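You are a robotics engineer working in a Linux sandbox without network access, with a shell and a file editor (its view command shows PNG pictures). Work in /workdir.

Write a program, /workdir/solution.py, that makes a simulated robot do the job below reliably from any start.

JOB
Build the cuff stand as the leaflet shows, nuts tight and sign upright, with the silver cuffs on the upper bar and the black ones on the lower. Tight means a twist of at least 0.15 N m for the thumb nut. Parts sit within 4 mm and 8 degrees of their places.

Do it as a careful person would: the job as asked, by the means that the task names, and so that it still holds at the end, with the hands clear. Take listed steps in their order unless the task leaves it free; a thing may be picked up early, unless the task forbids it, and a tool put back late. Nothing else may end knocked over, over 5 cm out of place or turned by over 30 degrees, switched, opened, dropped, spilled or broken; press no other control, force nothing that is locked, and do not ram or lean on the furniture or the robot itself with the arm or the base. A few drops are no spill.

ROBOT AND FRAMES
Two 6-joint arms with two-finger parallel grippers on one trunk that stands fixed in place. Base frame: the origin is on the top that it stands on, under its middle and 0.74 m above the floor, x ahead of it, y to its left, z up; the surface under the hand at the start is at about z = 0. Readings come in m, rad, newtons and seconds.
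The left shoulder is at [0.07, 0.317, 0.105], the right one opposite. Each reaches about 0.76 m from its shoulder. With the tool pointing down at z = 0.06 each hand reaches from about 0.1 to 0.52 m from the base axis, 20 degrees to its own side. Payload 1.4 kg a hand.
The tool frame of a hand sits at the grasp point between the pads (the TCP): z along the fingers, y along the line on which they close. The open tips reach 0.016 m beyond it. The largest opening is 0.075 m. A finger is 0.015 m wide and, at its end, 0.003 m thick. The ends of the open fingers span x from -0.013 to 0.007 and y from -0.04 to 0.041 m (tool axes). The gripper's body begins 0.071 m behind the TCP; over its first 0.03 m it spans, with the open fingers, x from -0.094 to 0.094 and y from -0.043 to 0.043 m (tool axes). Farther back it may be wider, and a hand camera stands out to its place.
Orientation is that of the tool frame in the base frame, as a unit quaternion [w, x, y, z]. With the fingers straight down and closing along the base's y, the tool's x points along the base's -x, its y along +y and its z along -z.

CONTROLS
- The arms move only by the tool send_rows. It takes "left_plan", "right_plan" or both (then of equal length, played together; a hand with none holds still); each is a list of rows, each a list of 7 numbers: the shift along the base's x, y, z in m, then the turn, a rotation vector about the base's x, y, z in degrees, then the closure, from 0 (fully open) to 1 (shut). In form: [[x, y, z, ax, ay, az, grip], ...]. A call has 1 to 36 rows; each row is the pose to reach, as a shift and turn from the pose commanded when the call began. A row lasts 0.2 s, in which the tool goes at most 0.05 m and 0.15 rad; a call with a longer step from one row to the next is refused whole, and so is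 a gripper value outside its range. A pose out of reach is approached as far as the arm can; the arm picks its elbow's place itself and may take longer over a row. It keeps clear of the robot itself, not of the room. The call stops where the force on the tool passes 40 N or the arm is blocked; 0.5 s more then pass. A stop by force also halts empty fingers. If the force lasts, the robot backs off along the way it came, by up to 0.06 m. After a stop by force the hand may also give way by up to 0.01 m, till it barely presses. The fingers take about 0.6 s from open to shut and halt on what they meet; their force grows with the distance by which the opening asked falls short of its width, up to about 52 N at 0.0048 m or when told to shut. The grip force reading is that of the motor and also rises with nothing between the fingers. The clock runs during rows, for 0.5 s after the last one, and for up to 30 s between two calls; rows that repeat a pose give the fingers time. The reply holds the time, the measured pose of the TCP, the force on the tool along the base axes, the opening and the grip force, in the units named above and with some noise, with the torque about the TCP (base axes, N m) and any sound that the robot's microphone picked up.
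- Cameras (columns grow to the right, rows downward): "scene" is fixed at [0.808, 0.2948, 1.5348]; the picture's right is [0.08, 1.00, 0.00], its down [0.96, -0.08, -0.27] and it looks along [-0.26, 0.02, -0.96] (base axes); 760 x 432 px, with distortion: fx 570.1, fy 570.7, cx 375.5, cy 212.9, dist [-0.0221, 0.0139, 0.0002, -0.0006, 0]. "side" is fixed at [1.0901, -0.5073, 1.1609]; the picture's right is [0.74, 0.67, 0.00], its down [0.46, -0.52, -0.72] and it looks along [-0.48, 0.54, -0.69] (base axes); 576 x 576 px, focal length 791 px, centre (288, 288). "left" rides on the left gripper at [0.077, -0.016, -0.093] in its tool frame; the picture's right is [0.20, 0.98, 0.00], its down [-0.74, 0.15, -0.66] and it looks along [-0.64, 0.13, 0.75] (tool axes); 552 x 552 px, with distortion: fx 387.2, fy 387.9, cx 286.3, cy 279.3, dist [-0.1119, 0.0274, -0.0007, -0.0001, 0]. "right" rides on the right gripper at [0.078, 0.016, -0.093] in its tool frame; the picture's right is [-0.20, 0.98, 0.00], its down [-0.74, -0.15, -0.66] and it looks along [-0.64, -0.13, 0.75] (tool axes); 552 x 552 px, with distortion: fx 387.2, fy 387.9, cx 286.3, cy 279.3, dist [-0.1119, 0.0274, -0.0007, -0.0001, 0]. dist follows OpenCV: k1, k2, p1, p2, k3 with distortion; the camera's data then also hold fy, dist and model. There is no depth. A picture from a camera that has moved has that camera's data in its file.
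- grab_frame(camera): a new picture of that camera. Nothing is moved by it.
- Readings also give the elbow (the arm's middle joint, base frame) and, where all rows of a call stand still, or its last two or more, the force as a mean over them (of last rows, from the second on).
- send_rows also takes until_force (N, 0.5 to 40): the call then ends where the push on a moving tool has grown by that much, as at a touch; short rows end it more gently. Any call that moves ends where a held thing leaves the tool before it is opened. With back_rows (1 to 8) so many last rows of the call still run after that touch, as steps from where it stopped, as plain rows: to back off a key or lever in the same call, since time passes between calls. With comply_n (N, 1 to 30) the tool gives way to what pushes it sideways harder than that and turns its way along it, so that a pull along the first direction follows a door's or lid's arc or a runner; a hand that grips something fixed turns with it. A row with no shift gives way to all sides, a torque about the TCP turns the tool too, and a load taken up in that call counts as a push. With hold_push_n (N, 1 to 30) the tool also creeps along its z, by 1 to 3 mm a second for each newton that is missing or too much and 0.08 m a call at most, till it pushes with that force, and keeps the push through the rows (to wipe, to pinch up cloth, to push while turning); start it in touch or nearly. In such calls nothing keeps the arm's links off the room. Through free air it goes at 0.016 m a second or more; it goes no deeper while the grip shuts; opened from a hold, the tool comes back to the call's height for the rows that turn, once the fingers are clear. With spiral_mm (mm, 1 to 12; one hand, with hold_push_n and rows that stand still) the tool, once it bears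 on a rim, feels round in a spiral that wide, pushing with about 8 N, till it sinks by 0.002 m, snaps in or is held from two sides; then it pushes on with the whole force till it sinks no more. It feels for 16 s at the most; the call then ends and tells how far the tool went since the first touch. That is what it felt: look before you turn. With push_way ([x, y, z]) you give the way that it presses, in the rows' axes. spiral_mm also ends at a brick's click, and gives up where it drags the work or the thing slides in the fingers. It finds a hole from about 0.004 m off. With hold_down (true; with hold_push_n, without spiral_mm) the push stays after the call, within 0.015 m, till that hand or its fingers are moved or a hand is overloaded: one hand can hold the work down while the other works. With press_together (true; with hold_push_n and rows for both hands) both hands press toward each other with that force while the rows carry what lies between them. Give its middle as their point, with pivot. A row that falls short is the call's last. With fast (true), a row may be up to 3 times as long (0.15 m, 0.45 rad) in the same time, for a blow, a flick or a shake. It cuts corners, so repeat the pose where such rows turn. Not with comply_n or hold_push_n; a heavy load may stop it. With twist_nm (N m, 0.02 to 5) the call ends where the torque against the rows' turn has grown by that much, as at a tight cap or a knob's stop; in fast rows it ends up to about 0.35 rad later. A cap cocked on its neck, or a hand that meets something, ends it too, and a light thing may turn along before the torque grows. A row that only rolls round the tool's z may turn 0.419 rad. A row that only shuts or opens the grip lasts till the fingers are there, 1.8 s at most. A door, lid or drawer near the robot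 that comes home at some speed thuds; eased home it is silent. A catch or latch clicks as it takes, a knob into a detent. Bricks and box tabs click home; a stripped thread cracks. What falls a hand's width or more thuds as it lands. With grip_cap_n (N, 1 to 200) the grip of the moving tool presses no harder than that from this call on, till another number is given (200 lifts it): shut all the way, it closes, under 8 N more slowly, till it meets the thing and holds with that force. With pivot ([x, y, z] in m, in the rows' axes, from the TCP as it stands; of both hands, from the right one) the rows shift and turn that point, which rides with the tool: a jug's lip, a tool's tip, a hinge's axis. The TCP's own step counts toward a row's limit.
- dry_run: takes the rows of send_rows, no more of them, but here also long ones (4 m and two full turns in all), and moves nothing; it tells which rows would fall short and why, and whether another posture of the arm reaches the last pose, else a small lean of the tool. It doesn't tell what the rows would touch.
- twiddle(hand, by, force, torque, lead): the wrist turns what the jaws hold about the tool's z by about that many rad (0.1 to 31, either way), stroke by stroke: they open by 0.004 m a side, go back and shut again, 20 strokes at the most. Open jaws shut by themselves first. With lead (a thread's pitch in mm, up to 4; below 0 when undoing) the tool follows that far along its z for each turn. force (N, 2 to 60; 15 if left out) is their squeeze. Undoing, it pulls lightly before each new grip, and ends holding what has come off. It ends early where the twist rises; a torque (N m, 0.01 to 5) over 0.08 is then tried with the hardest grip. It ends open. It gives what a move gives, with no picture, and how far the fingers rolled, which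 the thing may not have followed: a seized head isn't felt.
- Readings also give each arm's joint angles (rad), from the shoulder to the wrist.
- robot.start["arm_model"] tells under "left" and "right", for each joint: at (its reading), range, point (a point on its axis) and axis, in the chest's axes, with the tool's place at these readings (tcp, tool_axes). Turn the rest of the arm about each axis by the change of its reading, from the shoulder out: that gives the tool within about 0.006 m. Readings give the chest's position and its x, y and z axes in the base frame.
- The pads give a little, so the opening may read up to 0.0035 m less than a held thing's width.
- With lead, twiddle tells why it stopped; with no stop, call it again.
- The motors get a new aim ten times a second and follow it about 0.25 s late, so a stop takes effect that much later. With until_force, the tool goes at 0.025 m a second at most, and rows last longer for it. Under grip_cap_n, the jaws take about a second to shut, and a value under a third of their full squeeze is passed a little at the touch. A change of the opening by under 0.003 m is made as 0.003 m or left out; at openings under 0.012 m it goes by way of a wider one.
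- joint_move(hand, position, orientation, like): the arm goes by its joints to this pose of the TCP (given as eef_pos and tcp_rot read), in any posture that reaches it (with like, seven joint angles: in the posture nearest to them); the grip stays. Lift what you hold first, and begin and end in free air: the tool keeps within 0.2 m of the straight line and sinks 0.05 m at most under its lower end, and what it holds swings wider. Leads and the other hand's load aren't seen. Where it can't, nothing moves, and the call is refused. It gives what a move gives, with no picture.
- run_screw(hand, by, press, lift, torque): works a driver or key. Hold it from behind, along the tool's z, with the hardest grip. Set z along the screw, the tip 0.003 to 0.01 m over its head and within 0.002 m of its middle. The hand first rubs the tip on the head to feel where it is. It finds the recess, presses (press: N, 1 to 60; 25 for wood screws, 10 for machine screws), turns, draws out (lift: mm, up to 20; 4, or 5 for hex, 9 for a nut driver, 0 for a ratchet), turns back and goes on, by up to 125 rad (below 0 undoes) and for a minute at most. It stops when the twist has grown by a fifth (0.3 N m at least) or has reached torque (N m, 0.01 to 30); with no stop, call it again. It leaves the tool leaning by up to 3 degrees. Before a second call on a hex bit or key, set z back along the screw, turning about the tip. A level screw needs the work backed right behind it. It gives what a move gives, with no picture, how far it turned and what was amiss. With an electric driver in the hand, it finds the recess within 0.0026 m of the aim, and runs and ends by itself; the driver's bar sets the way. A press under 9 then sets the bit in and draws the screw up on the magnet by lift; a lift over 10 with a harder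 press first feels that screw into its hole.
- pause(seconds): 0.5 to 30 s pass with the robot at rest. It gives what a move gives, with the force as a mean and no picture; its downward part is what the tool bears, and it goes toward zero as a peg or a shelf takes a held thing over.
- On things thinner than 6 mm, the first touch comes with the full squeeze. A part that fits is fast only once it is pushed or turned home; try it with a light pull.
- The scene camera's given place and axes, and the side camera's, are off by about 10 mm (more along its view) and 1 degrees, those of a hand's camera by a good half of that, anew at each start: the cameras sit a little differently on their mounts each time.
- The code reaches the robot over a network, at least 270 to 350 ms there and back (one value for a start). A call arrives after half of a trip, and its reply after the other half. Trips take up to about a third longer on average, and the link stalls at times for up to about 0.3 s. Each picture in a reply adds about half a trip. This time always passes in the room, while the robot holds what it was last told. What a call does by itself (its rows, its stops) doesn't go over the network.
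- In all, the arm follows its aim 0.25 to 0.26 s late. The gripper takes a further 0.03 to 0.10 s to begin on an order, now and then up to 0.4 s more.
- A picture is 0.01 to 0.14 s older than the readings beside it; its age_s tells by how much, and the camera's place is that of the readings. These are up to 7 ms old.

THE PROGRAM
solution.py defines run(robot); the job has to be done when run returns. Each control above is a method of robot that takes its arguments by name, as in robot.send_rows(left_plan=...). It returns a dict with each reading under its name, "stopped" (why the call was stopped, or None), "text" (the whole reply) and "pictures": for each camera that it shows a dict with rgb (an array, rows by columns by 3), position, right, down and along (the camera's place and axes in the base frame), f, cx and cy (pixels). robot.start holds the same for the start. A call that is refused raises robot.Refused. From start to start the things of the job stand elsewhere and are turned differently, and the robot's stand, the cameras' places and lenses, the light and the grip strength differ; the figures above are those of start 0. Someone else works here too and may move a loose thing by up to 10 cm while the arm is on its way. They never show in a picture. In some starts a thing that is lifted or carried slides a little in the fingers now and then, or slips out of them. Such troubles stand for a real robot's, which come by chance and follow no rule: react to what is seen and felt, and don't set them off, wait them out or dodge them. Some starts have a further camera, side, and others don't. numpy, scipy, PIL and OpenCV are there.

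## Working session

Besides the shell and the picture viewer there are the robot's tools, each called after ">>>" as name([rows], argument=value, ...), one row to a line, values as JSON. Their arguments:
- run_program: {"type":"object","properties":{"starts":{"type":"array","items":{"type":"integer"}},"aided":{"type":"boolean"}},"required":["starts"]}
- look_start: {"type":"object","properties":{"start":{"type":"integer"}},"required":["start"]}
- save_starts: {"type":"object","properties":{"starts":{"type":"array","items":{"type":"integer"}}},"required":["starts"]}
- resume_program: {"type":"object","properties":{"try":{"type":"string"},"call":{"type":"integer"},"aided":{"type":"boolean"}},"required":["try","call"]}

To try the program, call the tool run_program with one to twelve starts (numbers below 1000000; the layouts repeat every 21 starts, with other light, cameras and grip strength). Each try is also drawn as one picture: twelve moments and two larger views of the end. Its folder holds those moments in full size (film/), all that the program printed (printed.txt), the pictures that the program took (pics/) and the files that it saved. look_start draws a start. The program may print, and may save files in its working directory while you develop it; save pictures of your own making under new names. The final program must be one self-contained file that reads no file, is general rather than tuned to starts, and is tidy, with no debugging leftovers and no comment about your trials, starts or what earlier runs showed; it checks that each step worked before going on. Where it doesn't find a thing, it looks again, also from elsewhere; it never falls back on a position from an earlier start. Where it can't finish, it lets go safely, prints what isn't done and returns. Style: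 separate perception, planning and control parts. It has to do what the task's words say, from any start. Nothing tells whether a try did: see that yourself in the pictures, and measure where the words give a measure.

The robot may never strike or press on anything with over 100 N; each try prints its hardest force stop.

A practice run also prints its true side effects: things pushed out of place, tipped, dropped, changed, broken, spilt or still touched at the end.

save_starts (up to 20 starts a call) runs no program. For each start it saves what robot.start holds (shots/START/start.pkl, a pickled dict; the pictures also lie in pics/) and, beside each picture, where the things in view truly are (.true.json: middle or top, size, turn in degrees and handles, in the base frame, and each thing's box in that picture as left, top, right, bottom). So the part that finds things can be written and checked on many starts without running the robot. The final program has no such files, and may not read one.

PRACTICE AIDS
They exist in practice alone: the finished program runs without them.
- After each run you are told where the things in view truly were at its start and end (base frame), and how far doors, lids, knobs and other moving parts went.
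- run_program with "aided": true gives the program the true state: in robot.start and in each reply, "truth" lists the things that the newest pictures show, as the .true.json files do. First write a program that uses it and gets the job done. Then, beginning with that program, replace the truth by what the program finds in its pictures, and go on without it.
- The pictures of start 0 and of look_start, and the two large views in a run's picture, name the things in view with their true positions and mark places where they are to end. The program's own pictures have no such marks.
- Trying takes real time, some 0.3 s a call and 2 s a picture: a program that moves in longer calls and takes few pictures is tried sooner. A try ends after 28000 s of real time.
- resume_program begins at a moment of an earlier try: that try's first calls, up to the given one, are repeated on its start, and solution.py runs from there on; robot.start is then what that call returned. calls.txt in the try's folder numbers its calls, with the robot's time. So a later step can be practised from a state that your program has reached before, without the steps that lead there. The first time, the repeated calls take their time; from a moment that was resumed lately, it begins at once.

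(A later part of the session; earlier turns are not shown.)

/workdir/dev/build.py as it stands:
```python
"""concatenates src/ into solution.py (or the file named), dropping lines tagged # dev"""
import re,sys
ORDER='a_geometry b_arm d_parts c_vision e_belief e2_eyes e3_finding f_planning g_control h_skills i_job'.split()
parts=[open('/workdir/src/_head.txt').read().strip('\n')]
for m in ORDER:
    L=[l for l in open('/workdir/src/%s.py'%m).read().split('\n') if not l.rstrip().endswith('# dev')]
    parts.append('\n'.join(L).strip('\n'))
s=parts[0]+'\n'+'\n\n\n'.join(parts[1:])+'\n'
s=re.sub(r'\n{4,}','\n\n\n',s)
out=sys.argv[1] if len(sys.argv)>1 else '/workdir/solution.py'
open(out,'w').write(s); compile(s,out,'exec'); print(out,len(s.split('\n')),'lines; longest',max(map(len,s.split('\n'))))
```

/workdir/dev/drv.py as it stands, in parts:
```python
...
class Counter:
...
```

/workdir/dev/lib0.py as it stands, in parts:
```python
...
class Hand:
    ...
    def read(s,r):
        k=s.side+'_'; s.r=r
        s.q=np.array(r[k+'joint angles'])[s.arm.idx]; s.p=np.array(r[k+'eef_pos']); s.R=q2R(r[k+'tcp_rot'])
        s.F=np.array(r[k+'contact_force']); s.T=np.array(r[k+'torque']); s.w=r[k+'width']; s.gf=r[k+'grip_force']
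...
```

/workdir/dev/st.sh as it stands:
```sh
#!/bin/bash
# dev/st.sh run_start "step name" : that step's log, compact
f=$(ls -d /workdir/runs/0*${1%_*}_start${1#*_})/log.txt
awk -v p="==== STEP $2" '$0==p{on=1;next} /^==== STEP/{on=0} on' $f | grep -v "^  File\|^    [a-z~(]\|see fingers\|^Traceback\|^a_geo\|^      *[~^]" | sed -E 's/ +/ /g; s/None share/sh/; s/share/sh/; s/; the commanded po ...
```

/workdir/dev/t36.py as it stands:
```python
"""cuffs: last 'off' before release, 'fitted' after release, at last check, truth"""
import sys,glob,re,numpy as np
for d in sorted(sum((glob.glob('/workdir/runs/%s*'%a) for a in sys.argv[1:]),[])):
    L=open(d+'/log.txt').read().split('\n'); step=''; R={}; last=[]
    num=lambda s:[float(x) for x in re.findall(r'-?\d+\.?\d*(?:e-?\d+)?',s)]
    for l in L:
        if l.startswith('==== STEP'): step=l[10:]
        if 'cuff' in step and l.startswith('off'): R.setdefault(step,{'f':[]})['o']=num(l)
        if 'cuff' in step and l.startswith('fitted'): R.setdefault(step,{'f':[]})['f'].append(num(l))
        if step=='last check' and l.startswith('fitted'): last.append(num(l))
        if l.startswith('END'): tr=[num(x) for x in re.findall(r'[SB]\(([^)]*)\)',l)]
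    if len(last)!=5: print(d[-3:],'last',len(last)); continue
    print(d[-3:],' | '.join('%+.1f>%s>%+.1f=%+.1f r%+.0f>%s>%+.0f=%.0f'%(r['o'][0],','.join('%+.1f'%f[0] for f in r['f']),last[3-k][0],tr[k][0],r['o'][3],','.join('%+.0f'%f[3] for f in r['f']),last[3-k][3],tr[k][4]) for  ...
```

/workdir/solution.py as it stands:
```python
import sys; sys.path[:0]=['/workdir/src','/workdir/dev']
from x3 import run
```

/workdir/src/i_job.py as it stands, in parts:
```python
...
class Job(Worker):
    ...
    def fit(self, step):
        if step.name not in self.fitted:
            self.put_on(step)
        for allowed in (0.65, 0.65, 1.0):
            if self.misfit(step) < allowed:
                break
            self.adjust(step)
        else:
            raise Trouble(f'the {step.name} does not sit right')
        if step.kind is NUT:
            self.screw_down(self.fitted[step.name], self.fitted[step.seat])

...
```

```bash
cd /workdir && bash dev/st.sh 49_162 "second black cuff" | tail -n +80 | cut -c1-170 | head -60; bash dev/st.sh 49_162 "last check" | cut -c1-170 | head -50; grep END runs/049_start162/log.txt
```

```text
 see short post True sh 0.98 n 38 off [0.2 -0.6 0.1 0.3 0. -1.4] sd [0.3 0.3 0.4 0.6 0.3 1.8]
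 see black cuff True sh 0.57 n 121 off [-0.4 0.3 -0.5 -0.3 -0.6 -0.4] sd [1.1 0.7 1.1 1.5 1.5 1.5]
off [-2.14 0.51 0.05] [-0.32 0.51 0.61]
 > 5 rows t 1555.4 [-0.1 0.6 0.3] [0.1 -0.2 0.2 -0.2 0.3 -0.3] F [-3.3, 0.5, -0.9] T [0.0, -0.01, -0.05] w 0.0643 23.9
 PIC 657
 see base True sh 0.91 n 103 off [0.5 -0.3 0. -0. -0.1 -0.1] sd [0.7 0.6 0.5 0.1 0.1 0.1]
 see bar False sh 0.51 n 114 off [1.2 0.9 0.6 -0.4 0.8 -1.1] sd [0.6 0.6 0.4 0.4 0.4 0.5]
 see short post False sh 0.00 n 0 off [0. 0. 0. 0. 0. 0.] sd [0.3 0.3 0.4 0.4 0.4 1.5]
 see black cuff True sh 0.62 n 104 off [-1. 0.2 0.3 -0.1 -2.5 0.6] sd [1.1 0.7 1.1 1.6 1.7 1.5]
off [-0.34 1.24 0.1] [0.17 -0.74 0.2]
 > 3 rows t 1558.7 [1.3 0.3 0.5] [-0.1 0.1 -0.2 -0.2 -0. 0.1] F [-2.9, 1.9, 0.9] T [0.04, 0.0, -0.03] w 0.0643 24.1
 > 2 rows t 1560.0 [1. 0. 0.2] [-0. 0.1 -0.2 -0.1 -0.1 0.] F [-1.1, 0.2, 3.0] T [-0.02, -0.01, 0.03] w 0.0643 24.2
 > 2 rows t 1561.2 [0.3 0.3 -0.1] [-0.1 0.1 -0.1 -0.1 -0. 0.1] F [1.9, -0.4, 3.0] T [-0.03, -0.03, 0.01] w 0.0643 24.0
 PIC 661
 see base True sh 0.91 n 103 off [-0.3 -0.3 -0. -0. -0. -0.] sd [0.5 0.4 0.4 0.1 0.1 0.1]
 see bar True sh 0.57 n 141 off [1.8 0.8 0.6 -0.3 1. -0.] sd [0.6 0.7 0.4 0.5 0.4 0.6]
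 see short post False sh 0.00 n 0 off [0. 0. 0. 0. 0. 0.] sd [0.2 0.3 0.3 0.3 0.2 1.5]
 see black cuff True sh 0.62 n 108 off [-0.4 0.2 0.7 -0.1 -0.9 -1.1] sd [1.2 0.7 1.1 1.8 1.7 1.6]
off [-1.48 -0.45 -1.35] [0.6 -1.39 -0.05]
 > 3 rows t 1564.5 [-0.2 -0.5 -1.4] [0.1 -0.2 0.4 -0.4 -0.1 -0.2] F [-4.2, 2.1, -0.6] T [-0.04, 0.04, -0.03] w 0.0643 24.2
 > 2 rows t 1565.8 [-0.3 -0.2 -1.2] [0. -0.2 0.4 -0.4 -0.1 -0.2] F [-2.8, -0.3, -0.7] T [0.07, 0.05, 0.0] w 0.0643 24.9
 > 2 rows t 1567.0 [0.9 -0.5 -0.2] [0.1 0.2 -0.1 -0. -0.1 0.3] F [-2.6, 0.3, -1.3] T [0.05, 0.06, -0.07] w 0.0643 24.0
 PIC 665
 see base True sh 0.92 n 104 off [-0.3 0.2 0.1 0. -0. -0.] sd [0.6 0.5 0.4 0.1 0.1 0.1]
 see bar True sh 0.58 n 113 off [1.5 -0. 0.5 -0. 0.6 -0.5] sd [0.4 0.4 0.3 0.3 0.3 0.4]
 see short post False sh 0.00 n 0 off [0. 0. 0. 0. 0. 0.] sd [0.2 0.3 0.3 0.3 0.2 1.5]
 see black cuff True sh 0.64 n 109 off [-1.1 -0.3 0.8 -0.2 -1.2 -1.5] sd [1.2 0.7 1.1 2.1 1.8 1.7]
off [-0.4 -0.09 -1.06] [-0. -1.47 -0.03]
 > 3 rows t 1570.0 [-1.4 1.1 1.9] [-0.1 0.1 -0.3 0.7 0.4 0.] F [-5.0, 1.0, 1.0] T [-0.01, -0.04, 0.0] w 0.0643 24.3
 > 2 rows t 1571.2 [-1.5 1.2 1.8] [-0. -0. -0.2 0.5 0.5 -0.] F [1.7, 0.6, 2.9] T [0.06, 0.0, -0.02] w 0.0643 24.1
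 > 2 rows t 1572.5 [-1.5 1. 1.6] [-0. 0.1 -0.2 0.6 0.4 0.] F [-0.8, -0.5, 3.3] T [0.05, 0.0, 0.03] w 0.0643 24.6
 > 2 rows t 1573.7 [3.6 -3. -2.9] [0. 0.2 -0.1 -0.8 -1.3 0.1] F [1.3, 0.4, 1.1] T [0.08, 0.05, -0.04] w 0.0744 0.0
 > 5 rows t 1575.6 [5.3 -4.2 -4.6] [-0.1 0.1 0.2 -1.5 -1.8 -0.1] F [0.1, 1.1, -2.2] T [0.0, -0.01, -0.06] w 0.0744 0.1
 PIC 671
 see base True sh 0.92 n 156 off [0.2 -0.3 0.2 -0. -0. -0.2] sd [0.8 0.7 0.5 0.1 0.2 0.1]
 see bar True sh 0.83 n 164 off [1.9 -0.4 0.7 0.1 1.4 0.5] sd [0.8 0.8 0.4 0.6 0.5 0.7]
 see short post False sh 0.00 n 0 off [0. 0. 0. 0. 0. 0.] sd [0.2 0.3 0.3 0.3 0.2 1.6]
 see black cuff True sh 0.80 n 111 off [-2.6 0.2 -0.2 -1.6 -1. -0.7] sd [2. 1.5 0.8 4. 2. 2.]
fitted [-2.08 0.22 -0.13 -0.47 -0.56 -0.34]
 > 1 rows t 1578.8 [5.4 -4.3 -4.4] [-0. 0.2 0.1 -1.5 -1.8 -0.1] F [0.7, 0.2, -1.5] T [0.01, -0.02, -0.03] w 0.0744 0.0
== CHECKPOINT second black cuff call 672 t 1578.8 cpu 311
 PIC 673
 see base True sh 0.93 n 157 off [-0. -0.2 0.1 0. -0. -0.2] sd [0.2 0.2 0.3 0.1 0.1 0.1]
 see bar True sh 0.83 n 163 off [0. -0.1 0.3 -0.1 0.3 0.2] sd [0.8 0.8 0.2 0.6 0.5 0.7]
 see short post True sh 0.96 n 21 off [-0.1 0.1 -0.1 0. 0. -0.2] sd [0.2 0.2 0.3 0.3 0.2 1.6]
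 see black cuff True sh 0.83 n 111 off [-0.4 -0.2 -0.1 -1. -1. -0.7] sd [1. 0.9 0.7 3. 1.5 1.3]
fitted [-2.31 0.16 -0.19 -0.79 -0.84 -0.54]
 PIC 674
 see base True sh 0.92 n 157 off [-0. -0.1 0.1 -0. -0.1 -0.1] sd [0.2 0.1 0.2 0.1 0.1 0.1]
 see bar True sh 0.82 n 164 off [-0.1 -0.1 0.3 -0.1 0.2 0.1] sd [0.7 0.8 0.2 0.5 0.5 0.7]
 see short post True sh 0.99 n 21 off [-0.2 0. -0.1 -0. 0. -0.3] sd [0.2 0.2 0.3 0.2 0.2 1.6]
 see black cuff True sh 0.87 n 55 off [-0.3 0.3 0. 1.2 -0.8 -1.3] sd [1. 0.8 0.7 3.3 1.3 1.2]
fitted [0.29 0.23 0.05 0.2 -1.05 -0.59]
 PIC 675
 see base True sh 0.92 n 157 off [-0. -0.1 0.1 0. -0. -0.1] sd [0.1 0.1 0.2 0.1 0.1 0.1]
 see bar False sh 0.00 n 0 off [0. 0. 0. 0. 0. 0.] sd [1.5 1.5 0.3 0.5 0.5 0.7]
 see tall post True sh 0.90 n 50 off [-0.1 0.1 0. -0.1 -0. -0.] sd [0.3 0.2 0.4 0.5 0.5 1.1]
 see silver cuff True sh 0.81 n 39 off [0.3 0.3 0. -0.6 0.2 -0.2] sd [1.3 1.6 0.7 3.5 1.6 1.5]
fitted [1.09 -0.27 0.03 -0.6 0.03 0.04]
 PIC 676
 see base True sh 0.93 n 157 off [-0. -0.1 0.1 0. -0. -0.1] sd [0.1 0.1 0.2 0.1 0.1 0.1]
 see bar False sh 0.00 n 0 off [0. 0. 0. 0. 0. 0.] sd [1.6 1.8 0.3 0.6 0.6 1.]
 see tall post True sh 0.89 n 51 off [-0.1 0.1 0. -0.1 0.1 -0.] sd [0.2 0.2 0.4 0.6 0.6 1.2]
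 > 19 rows t 1590.4 [-2.7 -0.4 -1.9] [0.2 -0.2 0.4 0.4 0.3 -0.4] F [0.4, -0.6, -2.0] T [0.03, 0.06, 0.01] w 0.0744 0.1
 PIC 678
 PIC 679
 see bar True sh 0.86 n 202 off [-1.2 -0.7 0.2 0.3 -0.4 -0.1] sd [2. 2.2 0.7 0.7 0.6 1.2]
 see tall post True sh 0.98 n 104 off [0.3 0.2 -0.1 -0.1 -0.1 -1.8] sd [0.5 0.7 0.4 0.3 0.2 1.1]
 see silver cuff True sh 0.85 n 111 off [0.5 -0.7 -0.5 0.3 -0.2 -0.1] sd [1.1 0.9 0.7 3.1 1.2 1.1]
fitted [0.06 -0.21 0.04 1.45 -0.41 -0.27]
 PIC 680
 see base False sh 0.00 n 0 off [0. 0. 0. 0. 0. 0.] sd [0.4 0.7 0.3 0.1 0.1 0.1]
 > 8 rows t 1596.1 [0.1 1.2 0.4] [-0.1 -0.1 -0. -0.1 0.2 -0.4] F [0.3, 0.3, 1.5] T [0.06, 0.01, -0.04] w 0.0744 0.1
 PIC 682
 see base True sh 0.89 n 231 off [1.5 -1.1 -0.5 -0.1 -0. -0.3] sd [0.8 0.8 0.5 0.1 0.1 0.1]
 PIC 683
 see base True sh 0.89 n 230 off [0.2 0. -0. 0.1 0.1 -0.1] sd [0.2 0.2 0.2 0.1 0.1 0.1]
 tone sign [0.18 0.07 -0.01] 0.1
 see sign True sh 0.99 n 79 off [0.7 -0.1 0.1 -0.2 0.1 -0.] sd [0.3 0.3 0.4 0.7 0.3 0.2]
fitted [0.92 0.37 0.02 -0.2 0.06 0.09]
 > 1 rows t 1599.5 [0. 1.1 0.3] [-0.1 -0.1 0. -0.1 0.2 -0.4] F [0.2, 0.7, 1.1] T [0.05, 0.0, 0.0] w 0.0744 0.0
== CHECKPOINT last check call 684 t 1599.5 cpu 319
 > 17 rows t 1603.8 [-1.5 -0.2 -1.9] [0.5 0.2 -0.2 0.7 0.6 0.4] F [0.5, 1.8, -3.7] T [-0.04, 0.06, -0.05] w 0.0744 0.1
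END DONE False sign(0.5 0.6 0.0|0 0) lbar(-0.2 0.2 -0.0|-2 0) ubar(0.5 -0.1 0.0|-1 0) lnut(0.6 0.8 -0.1|0 0) unut(0.5 -0.1 -0.1|0 0) S(-0.9 -0.9 0.0|-
END DONE False sign(0.5 0.6 0.0|0 0) lbar(-0.2 0.2 -0.0|-2 0) ubar(0.5 -0.1 0.0|-1 0) lnut(0.6 0.8 -0.1|0 0) unut(0.5 -0.1 -0.1|0 0) S(-0.9 -0.9 0.0|-1 4) S(2.6 1.3 0.0|-1 4) B(-0.9 -1.4 0.0|-2 1) !B(-3.7 2.2 0.0|-3 1)
```

```bash
cd /workdir/dev && python3 t36.py 049
```

```text
147 +0.2>+0.4>+1.3=+0.7 r+0>-1>-1=0 | +0.8>+1.3>+1.9=+3.0 r+0>+2>+2=2 | +0.6>+0.4>+0.3=-0.2 r+1>-2>-3=4 | +0.7>+0.8>+1.0=+1.4 r+0>-0>+0=1
148 -0.1>+0.3>+0.8=+0.2 r-0>-0>-0=3 | +0.2>+0.7>+0.7=+1.8 r-0>+0>+0=1 | -0.6>+1.3>+1.2=+2.0 r-0>-2>-2=4 | -0.7>-0.2>-0.2=+0.3 r+0>-4>-5=6
150 last 6
152 -0.0>-0.0>-0.7=+0.4 r-0>-2>-2=4 | +0.2>-0.1>-0.2=+0.9 r+0>+1>-0=2 | -0.5>-0.7>-1.3=-1.1 r-0>-2>-1=1 | -0.1>-1.0>-1.1=-0.4 r-0>-0>-0=1
153 +0.5>-0.0>+0.4=+0.6 r+0>+1>+2=4 | +0.2>+0.6>+0.6=+2.1 r-0>-0>+1=0 | +0.1>-0.4>-0.5=-1.8 r+0>-0>-0=4 | +0.3>+1.0>+1.1=+1.0 r+0>-1>-1=4
154 -0.5>+0.4>+0.9=+0.5 r+0>+2>+1=1 | -0.7>-0.1>-0.1=+0.9 r+0>+1>-1=4 | +0.6>+0.2>+0.2=+0.9 r+0>-0>-0=4 | +0.0>+0.0>+0.1=+0.9 r+0>+1>+1=3
156 +0.5>+0.4>+1.0=+0.7 r+0>-0>-1=1 | +0.6>+0.6>+0.7=+2.3 r-0>+1>+1=2 | +0.4>+0.1>-0.1=-1.6 r+0>-0>-1=0 | +0.2>+0.1>+0.1=-0.1 r-0>+0>+0=2
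157 +0.5>-0.0>+0.0=+0.9 r-0>-1>-1=2 | +0.7>+0.5>+1.4=+2.2 r-0>+0>+0=2 | -0.4>+0.1>+0.2=-0.1 r+0>+2>+2=4 | +0.4>+0.2>+0.2=+1.7 r-0>+2>+2=1
160 +0.1>+0.4>-0.0=-0.9 r+0>-0>-1=3 | +1.0>-0.8>-0.8=-0.9 r-0>-0>-0=1 | -0.0>+0.6>+0.9=+1.6 r+0>-0>-0=5 | +1.6>+0.1>+0.1=+1.4 r+0>+0>+0=1
162 -0.9>-0.3>+0.1=-0.9 r+0>+1>+1=4 | +0.7>+1.1>+1.1=+2.6 r+0>-0>-1=4 | -0.3>+0.4>+0.3=-0.9 r+0>-0>+0=1 | -0.4>-2.1>-2.3=-3.7 r-0>-0>-1=1
166 +0.2>-0.2>+0.2=-0.0 r-0>+1>+1=1 | +0.4>+0.1>-0.0=+1.4 r+0>+1>+1=1 | -0.6>-0.1>-0.1=-0.9 r-0>+0>+0=1 | -0.7>-0.5>-0.5=-0.3 r+0>-1>-1=1
167 -1.5>-1.2>-1.2=-1.6 r-0>-0>-1=4 | -0.4>-0.4>-0.7=+0.1 r-0>-2>-2=3 | -0.6>-1.6>-1.6=-2.5 r-0>+0>+1=4 | -0.3>-0.8>-0.8=-0.5 r-0>-1>-1=4
```

```bash
cd /workdir && for s in runs/049_start*; do echo -n "$(basename $s): "; awk '/^==== STEP/{n=$0} /^fitted/{ if (n !~ /cuff|last|nut/) {gsub(/[\[\]]/," "); printf "%s ", $4} }' $s/log.txt; echo; done; grep -n "CUFF_PLACE" src/*.py
```

```text
049_start147: -0.01 0.09 -0. 0.16 0.13 
049_start148: -0.01 0.06 0. 0.15 0.48 
049_start150: -0.03 0.17 -0. 0.12 0.28 
049_start152: 0.09 0.12 -0. 0.02 -0.1 
049_start153: 0.01 0.04 -0. 0.07 0.14 
049_start154: 0.05 0.01 0. 0.04 0.22 
049_start156: -0.01 0.05 0.02 -0.06 0.16 
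049_start157: 5.72 0.01 0.02 0. 0.09 0.3 
049_start160: 0.04 0.03 0.06 0.15 0.13 
049_start162: 0.01 0. -0. 0.03 -0.06 
049_start166: -0.02 -0.02 -0. 0.12 0.19 
049_start167: 0.12 -0. -0. 0.13 0.07 
src/d_parts.py:13:CUFF_LENGTH, CUFF_WIDTH, CUFF_BORE, CUFF_PLACE = 45, 65, 59, 55.3
src/d_parts.py:223:    return shifts(x=side * np.array([clear + 20, clear + 6, clear - 40, CUFF_PLACE, CUFF_PLACE]),
```

```bash
cd /workdir && python3 dev/build.py /tmp/sol.py && python3 - <<'E'
import ast,re,collections
s=open('/tmp/sol.py').read(); t=ast.parse(s)
words=collections.Counter(re.findall(r'[A-Za-z_]\w*',s))
for n in ast.walk(t):
    if isinstance(n,(ast.FunctionDef,ast.ClassDef)) and words[n.name]<2 and not n.name.startswith('__'): print('unused def',n.name)
    if isinstance(n,ast.Name) and isinstance(n.ctx,ast.Store) and words[n.id]<2: print('unused name',n.id,n.lineno)
    if isinstance(n,ast.Attribute) and isinstance(n.ctx,ast.Store) and words[n.attr]<2: print('unused attr',n.attr,n.lineno)
    if isinstance(n,(ast.Import,ast.ImportFrom)):
        for a in n.names:
            if words[(a.asname or a.name).split('.')[0]]<2: print('unused import',a.name)
    if isinstance(n,ast.FunctionDef):
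        src=ast.get_source_segment(s,n); w=collections.Counter(re.findall(r'[A-Za-z_]\w*',src))
        for a in n.args.args:
            if w[a.arg]<2 and a.arg!='self': print('unused arg',n.name,a.arg)
        for x in ast.walk(n):
            if isinstance(x,ast.Name) and isinstance(x.ctx,ast.Store) and w[x.id]<2 and x.id!='_': print('unused local',n.name,x.id)
E
grep -n "print(\|open(\|truth\|pickle\|import " /tmp/sol.py; grep -n -i "trial\|start [0-9]\|run [0-9]\|earlier\|TODO\|debug\|layout" /tmp/sol.py
```

```text
/tmp/sol.py 2804 lines; longest 125
unused def lean
unused def run
unused arg grasps random
unused arg grasps count
unused arg grasps rough
unused arg grasps rough
unused arg grasps rough
6:import functools
7:import itertools
8:from collections import namedtuple
10:import cv2
11:import numpy as np
12:from scipy.spatial import ConvexHull
13:from scipy.spatial.transform import Rotation
2782:                print(f'{name}: {trouble}')
2803:    print('Not done: ' + ', '.join(undone) if undone else 'The cuff stand is built.')
```

```bash
cd /workdir && cp -r src old/src_049 && sed -i 's/45, 65, 59, 55.3/45, 65, 59, 55.6/' src/d_parts.py && sed -i 's/for allowed in (0.65, 0.65, 1.0):/for allowed in (0.5, 0.65, 1.0):/' src/i_job.py && grep -n "def lean" -A6 src/*.py; grep -n "lean\b\|lean(" dev/*.py | head; cat src/a_geometry.py src/d_parts.py
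```

```text
src/a_geometry.py:96:def lean(T):
src/a_geometry.py-97-    """Angle between a pose's z and the vertical."""
src/a_geometry.py-98-    return np.arccos(np.clip(T[2, 2], -1, 1))
src/a_geometry.py-99-
src/a_geometry.py-100-
src/a_geometry.py-101-def spread(shifts, turns):
src/a_geometry.py-102-    """Covariance of a small motion from its standard deviations in mm and degrees."""
dev/t20.py:6:    print(s,x.name,x.T[:3,3].round(3),'tilt',round(lean(x.T)/DEG),'pool',len(js),'joint ok',ok.sum(),per)
dev/t25.py:28:            rows.append((held,W[2,3]>.1,t['tilt'],v['opening']*1000,roll,pitch,extra,np.degrees(lean(W))))
import functools
import itertools
from collections import namedtuple

import cv2
import numpy as np
from scipy.spatial import ConvexHull
from scipy.spatial.transform import Rotation

MM = 0.001
DEG = np.pi / 180
X, Y, Z = np.eye(3)


class Trouble(Exception):
    """A step did not work, or there is no way to do it."""


# ----------------------------------------------------------------------------------------------
# Geometry: poses are 4 x 4 matrices, small motions are (shift, rotation vector) in a pose's axes
# ----------------------------------------------------------------------------------------------

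def unit(v):
    v = np.asarray(v, float)
    return v / np.maximum(np.linalg.norm(v, axis=-1, keepdims=True), 1e-12)


def wrap(angle, period=2 * np.pi):
    return (angle + period / 2) % period - period / 2


def pose(at=(0, 0, 0), axes=None):
    T = np.eye(4)
    T[:3, 3] = at
    if axes is not None:
        T[:3, :3] = axes
    return T


def shift(x=0.0, y=0.0, z=0.0):
    return pose((x, y, z))


def turn(axis, angle):
    return pose(axes=cv2.Rodrigues(np.asarray(axis, float) * angle)[0])


def swung(T, centre, angle):
    """The pose, turned about the upright through a point."""
    return pose(centre) @ turn(Z, angle) @ pose(-centre) @ T


def inverse(T):
    return pose(-T[:3, :3].T @ T[:3, 3], T[:3, :3].T)


def carry(T, points):
    """Points from a pose's axes to those that it is given in; T may be a stack of poses."""
    if T.ndim == 2:
        return np.asarray(points) @ T[:3, :3].T + T[:3, 3]
    return points @ np.swapaxes(T[..., :3, :3], -1, -2) + T[..., None, :3, 3]


def rotation_vector(R):
    v = np.array([R[2, 1] - R[1, 2], R[0, 2] - R[2, 0], R[1, 0] - R[0, 1]]) / 2
    sine, cosine = np.linalg.norm(v), (np.trace(R) - 1) / 2
    if cosine < -0.9:
        return Rotation.from_matrix(R).as_rotvec()
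    return v * (np.arctan2(sine, cosine) / sine if sine > 1e-9 else 1.0)


def nudged(T, motion):
    return T @ pose(motion[:3], cv2.Rodrigues(np.array(motion[3:6], float))[0])


def motion_between(A, B):
    """The small motion m for which nudged(A, m) is B."""
    D = inverse(A) @ B
    return np.r_[D[:3, 3], rotation_vector(D[:3, :3])]


def blend(A, B, share):
    return nudged(A, share * motion_between(A, B))


def apart(A, B):
    """Distance and angle between two poses."""
    m = motion_between(A, B)
    return np.linalg.norm(m[:3]), np.linalg.norm(m[3:])


def heading(v):
    return np.arctan2(v[1], v[0])


def lean(T):
    """Angle between a pose's z and the vertical."""
    return np.arccos(np.clip(T[2, 2], -1, 1))


def spread(shifts, turns):
    """Covariance of a small motion from its standard deviations in mm and degrees."""
    return np.diag(np.r_[np.broadcast_to(shifts, 3) * MM, np.broadcast_to(turns, 3) * DEG] ** 2)


class Solid:
    """A convex piece, with its face planes and its edges."""

    def __init__(self, corners, round_about=None):
        self.corners, self.round_about = np.asarray(corners, float), round_about
        hull = ConvexHull(self.corners)
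        _, first = np.unique(np.round(hull.equations * [1, 1, 1, 10], 4) + 0.0, axis=0, return_index=True)
        self.planes = hull.equations[first]
        self.centre = (self.corners.min(0) + self.corners.max(0)) / 2
        self.half = np.ptp(self.corners, axis=0) / 2
        self.radius = np.linalg.norm(self.corners - self.centre, axis=1).max()
        self.edges = []
        for i, (facet, neighbours) in enumerate(zip(hull.simplices, hull.neighbors)):
            for k, j in enumerate(neighbours):
                a, b = hull.equations[i, :3], hull.equations[j, :3]
                if i < j and a @ b < 0.9999:
                    self.edges.append((*self.corners[np.delete(facet, k)], a, b))

    def distance(self, points):
        """Distance from the box or cylinder around the piece; negative inside."""
        off = np.abs(points - self.centre)
        if self.round_about is None:
            beyond = off - self.half
        else:
            i, j, k = np.roll([0, 1, 2], -self.round_about)
            beyond = np.stack([off[..., i] - self.half[i], np.hypot(off[..., j], off[..., k]) - self.half[j]], -1)
        return np.linalg.norm(np.maximum(beyond, 0), axis=-1) + np.minimum(beyond.max(-1), 0)

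    def blocks(self, points, eye, margin):
        """Whether the sight lines from the points to the eye pass through the piece."""
        start = points @ self.planes[:, :3].T + self.planes[:, 3] - margin
        slope = self.planes[:, :3] @ eye + self.planes[:, 3] - margin - start
        cross = -start / np.where(np.abs(slope) < 1e-12, 1e-12, slope)
        enter = np.where(slope < 0, cross, 0).max(1)
        leave = np.where(slope >= 0, cross, 1).min(1)
        return enter < leave


def box(xs, ys, zs, rounding=0.0):
    """A box from its ranges in mm; a single number is a width about zero."""
    ranges = [(-r / 2, r / 2) if np.isscalar(r) else r for r in (xs, ys, zs)]
    corners = np.array(list(itertools.product(*ranges)), float)
    if rounding:
        signs = np.array(list(itertools.product((-1, 1), repeat=3)))
        insets = [order for inset in ((0, 0.732, 0.732), (0.268, 0.268, 0.732)) for order in itertools.permutations(inset)]
        corners = np.vstack([corners - rounding * signs * inset for inset in sorted(set(insets))])
    return Solid(corners * MM)


def prism(sides, levels, axis=2):
    """A regular prism or cone from (place along the axis, width across flats) pairs in mm."""
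    angles = (np.arange(sides) + 0.5) * 2 * np.pi / sides
    grow = 0.5 / np.cos(np.pi / sides) if sides == 4 else 0.5
    corners = [(grow * w * np.cos(a), grow * w * np.sin(a), h) for h, w in levels for a in angles]
    return Solid(np.roll(np.array(corners), axis - 2, axis=1) * MM, axis if sides > 4 else None)


def outline(corners, normal, closed=True):
    """Edges drawn on a face, such as the rim of a hole, from corners in mm."""
    corners, normal = np.array(corners, float) * MM, np.array(normal, float)
    pairs = zip(corners, np.roll(corners, -1, 0)) if closed else zip(corners, corners[1:])
    return [(a, b, normal, normal) for a, b in pairs]


def rectangle(x, y, width, depth, z, up=1):
    corners = [(x + i * width / 2, y + j * depth / 2, z) for i, j in ((-1, -1), (1, -1), (1, 1), (-1, 1))]
    return outline(corners, up * Z)


def circle(diameter, z, up=1):
    angles = np.arange(16) * np.pi / 8
    return outline([(diameter / 2 * np.cos(a), diameter / 2 * np.sin(a), z) for a in angles], up * Z)


class Shape:
    """Convex pieces, with points along their edges that are matched to pictures."""
    roughness = 1.0

    def __init__(self, solids, marks=(), spacing=2.0, edges=None, bare=False, swell=0.15):
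        self.solids, self.bare, self.swell = list(solids), bare, swell * MM
        edges = [e for s in self.solids for e in s.edges] if edges is None else edges
        rows = []
        for a, b, left, right in [*edges, *marks]:
            length = np.linalg.norm(b - a)
            count = max(1, round(length / (spacing * MM)))
            for share in (np.arange(count) + 0.5) / count:
                rows.append(np.r_[a + share * (b - a), (b - a) / length, left, right])
        self.points, self.tangents, self.left, self.right = np.split(np.array(rows), 4, axis=1)
        bend = (self.left * self.right).sum(1)
        drawn = bend > 0.99999
        self.sharp, self.least_facing = (bend < 0.85) | drawn, np.where(drawn, 0.15, 0.03)
        self.corners = np.vstack([s.corners for s in self.solids])
        self.radius = np.linalg.norm(self.corners, axis=1).max()

    def distance(self, points):
        return np.min([s.distance(points) for s in self.solids], axis=0)

    def blocks(self, points, eye, margin):
        hidden = np.zeros(len(points), bool)
        rays = unit(points - eye)
        for solid in self.solids:
            near = np.linalg.norm(np.cross(rays, solid.centre - eye), axis=1) < solid.radius + 2 * abs(margin)
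            if near.any():
                hidden[near] |= solid.blocks(points[near], eye, margin)
        return hidden

    def seen_from(self, eye):
        """Indices of the edge points that show from there."""
        rays = unit(eye - self.points)
        left, right = (rays * self.left).sum(1), (rays * self.right).sum(1)
        shown = np.flatnonzero(np.where(self.sharp, np.maximum(left, right) > self.least_facing, left * right < 0))
        if self.bare:
            return shown
        starts = self.points[shown] + rays[shown] * 0.6 * MM
        return shown[~self.blocks(starts, eye, -0.05 * MM)]


class Ring(Shape):
    """An open ring of beads about x, gap down. Only its outline is matched; else it counts as a cylinder."""
    roughness = 1.6

    def __init__(self, length, width, bore, gap):
        angles = np.linspace(gap - np.pi, np.pi - gap, 19)
        self.ways = np.c_[0 * angles, np.sin(angles), np.cos(angles)]
        self.wall = Shape(Solid([(x * X + across * way) / 2 * MM for x in (-length, length) for across in (bore, width)
                                 for way in pair]) for pair in zip(self.ways, self.ways[1:]))
        edges = [edge for plate in self.wall.solids for edge in plate.edges]
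        super().__init__([prism(24, [(-length / 2, width), (length / 2, width)], 0)], edges=edges, spacing=3, swell=0.4)

    def seen_from(self, eye):
        rays = unit(self.points - eye)
        aside = unit(np.cross(rays, self.tangents)) * 0.15 * MM
        left, right = (self.wall.blocks(self.points + 0.1 * rays + k * aside, eye, 0) for k in (-1, 1))
        return np.flatnonzero(left != right)
from b_arm import *  # dev


# ----------------------------------------------------------------------------------------------
# The parts: their shapes (mm), how they may be held, and where the leaflet puts them
# ----------------------------------------------------------------------------------------------

BOARD_TOP = 0.009
BASE_HEIGHT = 0.026
SLOT_Y, SLOT_DEPTH, SHORT_Y, TALL_Y, HOLE = -63.2, 10, -22.2, 51.95, 14.95
SHORT_BODY, TALL_BODY, TENON, SPIGOT, STUD = 60, 145, 19, 46, 10
BAR_LENGTH, BAR_WIDTH, NUT_HEIGHT, THREAD, PITCH = 228, 46, 12.2, 6.5, 1
CUFF_LENGTH, CUFF_WIDTH, CUFF_BORE, CUFF_PLACE = 45, 65, 59, 55.6
CUFF_GAP, CUFF_FACET = 24 * DEG, 26 * DEG  # half of the opening, and each of the twelve flats


def turns(axes, angles):
    """A stack of poses, turned about the axes by the angles."""
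    T = np.tile(np.eye(4), (len(angles), 1, 1))
    T[:, :3, :3] = Rotation.from_rotvec(np.asarray(axes) * np.asarray(angles)[:, None]).as_matrix()
    return T


def shifts(x=0.0, y=0.0, z=0.0):
    """A stack of poses, shifted by so many mm."""
    offsets = np.stack(np.broadcast_arrays(x, y, z), axis=-1) * MM
    T = np.tile(np.eye(4), offsets.shape[:-1] + (1, 1))
    T[..., :3, 3] = offsets
    return T


def pinch(random, count, tilt, depths):
    """Tool poses that pinch the origin along y from above, tilted about y by up to so many degrees."""
    depth = random.uniform(*depths, count)
    return (turns(Z, np.pi * random.integers(2, size=count)) @ turns(Y, random.uniform(-tilt, tilt, count) * DEG)
            @ turn(Y, np.pi) @ shifts(x=4.5 - 0.42 * depth, z=-depth))


def dip(tilt, offset):
    """The tool's pose, tilted by so many degrees, with the fingertips' corners offset mm from the origin."""
    return shift(x=-offset * MM) @ turn(Y, (180 - tilt) * DEG) @ shift(x=-0.007, z=-0.0155)


class Kind:
    """A sort of part. Its z is up once it is fitted."""
    weight = 0.0
    squeeze, pace = 30, 0.7     # how hard it is gripped (N), and at what share of the top speed it is carried
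    creep = ((0.15, 0.1, 0.15), (0.1, 0.2, 0.1))  # how it may shift in the fingers between two pictures
    flat = False                # whether the pads hold it by flat faces
    blur = spread(0.15, 0.1)    # the least error of its pose in one picture
    least_share = 0.55          # of its edges that have to be found for it to count as seen
    material = None             # what it has to look made of, where its edges alone could mislead
    play = spread(0.5, 2)       # how loosely it sits at its place
    twins = [pose()]            # the turns that leave it the same
    rest = None                 # its pose when it lies on a level top at the origin
    stances = [pose()]          # from there, the poses that look alike from afar
    tumbles = []                # the further ones that it may be in after a fall
    rolls = []                  # the turns about its x that show only from along it
    askew = []                  # from there, the poses in which it may be let go if the hand cannot lay it level

    def grasps(self, random, count, rough):
        """Tool poses in the part's axes, the width held, and how much each is to be avoided.

        Rough grasps are good enough for shifting the part, though not for fitting it."""
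        raise NotImplementedError

    def lyings(self):
        """The poses in which it may be laid down at the origin, level first, and how much each is to be avoided."""
        poses = [self.rest @ stance for stance in (pose(), *self.askew)]
        return [(shift(z=-carry(T, self.shape.points)[:, 2].min()) @ T, 8 * apart(self.rest, T)[1]) for T in poses]


class Board(Kind):
    shape = Shape([box(840, 340, (-9, 0))], spacing=8)
    spots = np.mgrid[-0.39:0.4:0.01, -0.14:0.15:0.01, :1].reshape(3, -1).T


class Holder(Kind):
    shape = Shape([box(60, 40, (0, 14))])
    rest, material = pose(), 'oak'


class Base(Kind):
    shape = Shape([box(200, 156, (-26, 0))], rectangle(0, SHORT_Y, HOLE, HOLE, 0) + rectangle(0, TALL_Y, HOLE, HOLE, 0)
                  + rectangle(0, SLOT_Y, 82, 4.2, 0), 3)
    balls = np.array([(x, y, -24, 2) for x in np.linspace(-98, 98, 13) for y in np.linspace(-76, 76, 10)]) * MM
    weight, squeeze = 0.75, 200
    blur = spread(0.1, 0.03)
    rest = shift(z=BASE_HEIGHT)
    stances = [pose(), turn(Z, np.pi)]
    hole_grasps = [(shift(y=(SHORT_Y + TALL_Y) / 2 * MM) @ turn(Z, side) @ dip(tilt, offset), cost)
                   for tilt, offset, cost in ((38, 1, 0), (28, 3, 1), (18, 4.5, 2.5)) for side in (0, np.pi)]
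    hooks = [shift(y=SHORT_Y * MM) @ turn(Z, k * np.pi / 2) @ dip(38, 1) for k in range(4)]


class Sign(Kind):
    shape = Shape([box(80, 3, 45.3, 0.9)])
    balls = np.array([(x, 0, z, 2) for x in np.linspace(-38, 38, 9) for z in (-20.5, -10, 0, 10, 20.5)]) * MM
    twins = [pose(), turn(Z, np.pi)]
    weight, flat, material = 0.015, True, 'cream'
    play = spread((0.7, 1, 0.3), (3, 0.3, 0.6))

    def grasps(self, random, count, rough):
        x, z = random.uniform(-25, 25, count), random.uniform(3, 14, count)
        G = shifts(x=x, z=z) @ pinch(random, count, 60, (4, 9))
        return G, np.full(count, 3 * MM), (x / 25) ** 2 + 1 + G[:, 2, 2]


class Post(Kind):
    twins = [turn(Z, k * np.pi / 2) for k in range(4)]
    squeeze, flat = 200, True
    play = spread(0.3, 2)

    def __init__(self, body):
        self.body, top = body, body + SPIGOT
        self.shape = Shape([prism(4, [(-TENON, 11.5), (2.85 - TENON, 14.1), (0, 14.1)]), box(20, 20, (0, body), 1.05),
                            prism(4, [(body, 10.05), (top - 5, 10.05), (top, 5.5)]),
                            prism(16, [(top, 5.4), (top + STUD - 0.8, 5.4), (top + STUD, 4)])], spacing=1.2)
        self.balls = np.array([(0, 0, z, 10 if 10 <= z <= body - 10 else 7)
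                               for z in range(7 - TENON, top + STUD, 8)]) * MM
        self.weight = 0.03 + 0.0003 * body
        self.rest = shift(z=0.01) @ turn(Y, np.pi / 2) @ shift(z=-body / 2 * MM)
        self.tumbles = [shift(z=(2 * body + SPIGOT + 6) * MM) @ turn(X, np.pi)]

    def grasps(self, random, count, rough):
        z = random.uniform(12, self.body - 7, count)
        G = (shifts(z=z) @ turns(Z, np.pi / 2 * random.integers(4, size=count)) @ turn(Y, np.pi / 2)
             @ pinch(random, count, 50, (6, 11)))
        return G, np.full(count, 20 * MM), ((z - 45) / 30) ** 2


class Bar(Kind):
    shape = Shape([box(34, BAR_WIDTH, BAR_WIDTH, 1.3), prism(48, [(-114, 33), (-106.2, 45), (106.2, 45), (114, 33)], 0)],
                  2 * (rectangle(0, 0, 11.3, 11.3, 23) + rectangle(0, 0, 11.3, 11.3, -23, -1)))
    balls = np.array([(x, 0, 0, 23) for x in np.linspace(-95, 95, 15)]) * MM
    twins = [pose(), turn(Z, np.pi), turn(X, np.pi), turn(Y, np.pi)]
    weight, squeeze = 0.15, 50
    play = spread(0.5, (1, 1, 4))
    rest = shift(z=0.023)
    stances = list(turns(X, np.array([0, -14, 14, -30, 30]) * DEG))
    tumbles = [turn(X, np.pi / 2)]

    def grasps(self, random, count, rough):
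        on_block = random.random(count) < (0.1 if rough else 0.4)
        x = random.choice([-1, 1], count) * random.uniform(29, 85 if rough else 40, count)
        x = np.where(on_block, random.uniform(-5, 5, count), x)
        roll = np.where(on_block, np.pi / 2 * random.integers(4, size=count), random.uniform(-np.pi, np.pi, count))
        G = (shifts(x=x) @ turns(X, roll) @ shifts(z=on_block * random.uniform(0, 12, count))
             @ pinch(random, count, 42, (2, 10)))
        return G, np.full(count, BAR_WIDTH * MM), (x / 30) ** 2


class Nut(Kind):
    shape = Shape([prism(24, [(-6.1, 23.7), (6.1, 23.7)])], circle(6.55, 6.1) + circle(6.55, -6.1, -1), 1.5)
    balls = np.array([(6 * np.cos(a), 6 * np.sin(a), 0, 6) for a in np.arange(6) * np.pi / 3]) * MM
    twins = [turn(Z, k * np.pi / 12) @ flip for flip in (pose(), turn(X, np.pi)) for k in range(24)]
    weight = 0.04
    play = spread((0.4, 0.4, 0.8), (1, 1, 0.1))
    rest = shift(z=0.006)
    tumbles = list(shift(z=0.006) @ turns(Z, np.arange(6) * 30 * DEG) @ turn(X, np.pi / 2))
    askew = list(turns(X, np.array([12, 24]) * DEG))

    def grasps(self, random, count, rough):
        G = (turns(X, np.pi * random.integers(2, size=count)) @ turns(Z, random.uniform(0, np.pi, count))
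             @ shifts(z=random.uniform(1, 3, count)) @ pinch(random, count, 75 if rough else 42, (8, 12)))
        return G, np.full(count, 24 * MM), 0 * G[:, 0, 0]


class Cuff(Kind):
    twins = [pose(), turn(Z, np.pi)]
    weight, squeeze, pace = 0.06, 25, 0.4
    creep = ((0.8, 0.3, 0.8), (1, 1, 1))
    blur, least_share = spread(0.8, 1), 0.42
    play = spread((2, 1.5, 0.7), (4, 2, 2))
    rest = shift(z=CUFF_WIDTH / 2 * np.cos(CUFF_GAP) * MM)
    stances = list(turns(Z, np.array([0, -30, 30, -60, 60, 90]) * DEG))
    tumbles = list(shift(z=-0.007) @ turn(Y, np.pi / 2) @ turns(X, np.arange(8) * 45 * DEG))
    rolls = list(turns(X, np.arange(14) * np.pi / 7))
    askew = [*turns(Y, np.array([-10, 10, -90, 90]) * DEG),
             *turns(X, np.array([-15, 15, -63, 63, -115, 115, -167, 167]) * DEG)]

    def __init__(self):
        self.shape = Ring(CUFF_LENGTH - 1, CUFF_WIDTH, CUFF_BORE, CUFF_GAP)
        self.balls = np.array([(*(x * X + (CUFF_WIDTH + CUFF_BORE) / 4 * way), 1.5)
                               for x in (-21, 0, 21) for way in self.shape.ways]) * MM

    def grasps(self, random, count, rough):
        by_rims = rough & (random.random(count) < 0.3)
        x = random.uniform(-8, 8, count)
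        roll = CUFF_FACET * random.integers(-2, 3, count) + np.pi * rough * random.integers(2, size=count)
        off_flat = rough * random.integers(2, size=count) * random.uniform(-0.5, 0.5, count)
        across = shifts(x=x) @ turns(X, roll + off_flat * CUFF_FACET) @ pinch(random, count, 80, (-2, 6 + 3 * rough))
        rims = (turns(X, random.uniform(-130, 130, count) * DEG) @ shifts(z=(CUFF_WIDTH + CUFF_BORE) / 4)
                @ turn(Z, np.pi / 2) @ pinch(random, count, 30, (-6, 1)))
        return (np.where(by_rims[:, None, None], rims, across), np.where(by_rims, CUFF_LENGTH, CUFF_WIDTH) * MM,
                np.where(by_rims, 2.0, (x / 12) ** 2 + (2 * np.abs(off_flat) if rough else (np.sin(roll) / 0.5) ** 2)))


BOARD, HOLDER, BASE, SIGN, BAR, NUT = Board(), Holder(), Base(), Sign(), Bar(), Nut()
SHORT_POST, TALL_POST, SILVER_CUFF, BLACK_CUFF = Post(SHORT_BODY), Post(TALL_BODY), Cuff(), Cuff()

STOCK = [('base', BASE), ('bar', BAR), ('bar', BAR), ('tall post', TALL_POST), ('short post', SHORT_POST),
         ('black cuff', BLACK_CUFF), ('black cuff', BLACK_CUFF), ('silver cuff', SILVER_CUFF),
         ('silver cuff', SILVER_CUFF), ("sign's holder", HOLDER), ('nut', NUT), ('nut', NUT)]

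Step = namedtuple('Step', 'name kind seat way')


def from_above(travel, y=0.0, z=0.0):
    """A way down onto a place: well over it, just before the parts meet, half on, home."""
    return shifts(y=y, z=z + np.array([travel + 14, travel + 3, travel / 2, 0]))


def onto_stud(body):
    """A nut's way down to the start of the thread, and a first turn on it."""
    way = from_above(STUD - THREAD, z=body + BAR_WIDTH + THREAD + NUT_HEIGHT / 2)
    return np.concatenate([way, way[-1] @ turns(Z, np.array([-20, -40, -60]) * DEG)])


def from_end(side):
    """A cuff's way along a bar: off its end, just before it, half on, at its place, hanging."""
    clear = (BAR_LENGTH + CUFF_LENGTH) / 2
    return shifts(x=side * np.array([clear + 20, clear + 6, clear - 40, CUFF_PLACE, CUFF_PLACE]),
                  z=np.array([0, 0, 0, 0, (BAR_WIDTH - CUFF_BORE) / 2]))


INTO_HOLDER = from_above(9, z=27.5)
LEAFLET = [
    Step('sign', SIGN, 'base', from_above(SLOT_DEPTH, SLOT_Y, 22.5 - SLOT_DEPTH)),
    Step('short post', SHORT_POST, 'base', from_above(TENON, SHORT_Y)),
    Step('tall post', TALL_POST, 'base', from_above(TENON, TALL_Y)),
    Step('lower bar', BAR, 'short post', from_above(SPIGOT + STUD, z=SHORT_BODY + BAR_WIDTH / 2)),
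    Step('upper bar', BAR, 'tall post', from_above(SPIGOT + STUD, z=TALL_BODY + BAR_WIDTH / 2)),
    Step('lower nut', NUT, 'short post', onto_stud(SHORT_BODY)),
    Step('upper nut', NUT, 'tall post', onto_stud(TALL_BODY)),
    Step('first silver cuff', SILVER_CUFF, 'upper bar', from_end(1)),
    Step('second silver cuff', SILVER_CUFF, 'upper bar', from_end(-1)),
    Step('first black cuff', BLACK_CUFF, 'lower bar', from_end(1)),
    Step('second black cuff', BLACK_CUFF, 'lower bar', from_end(-1)),
]
```

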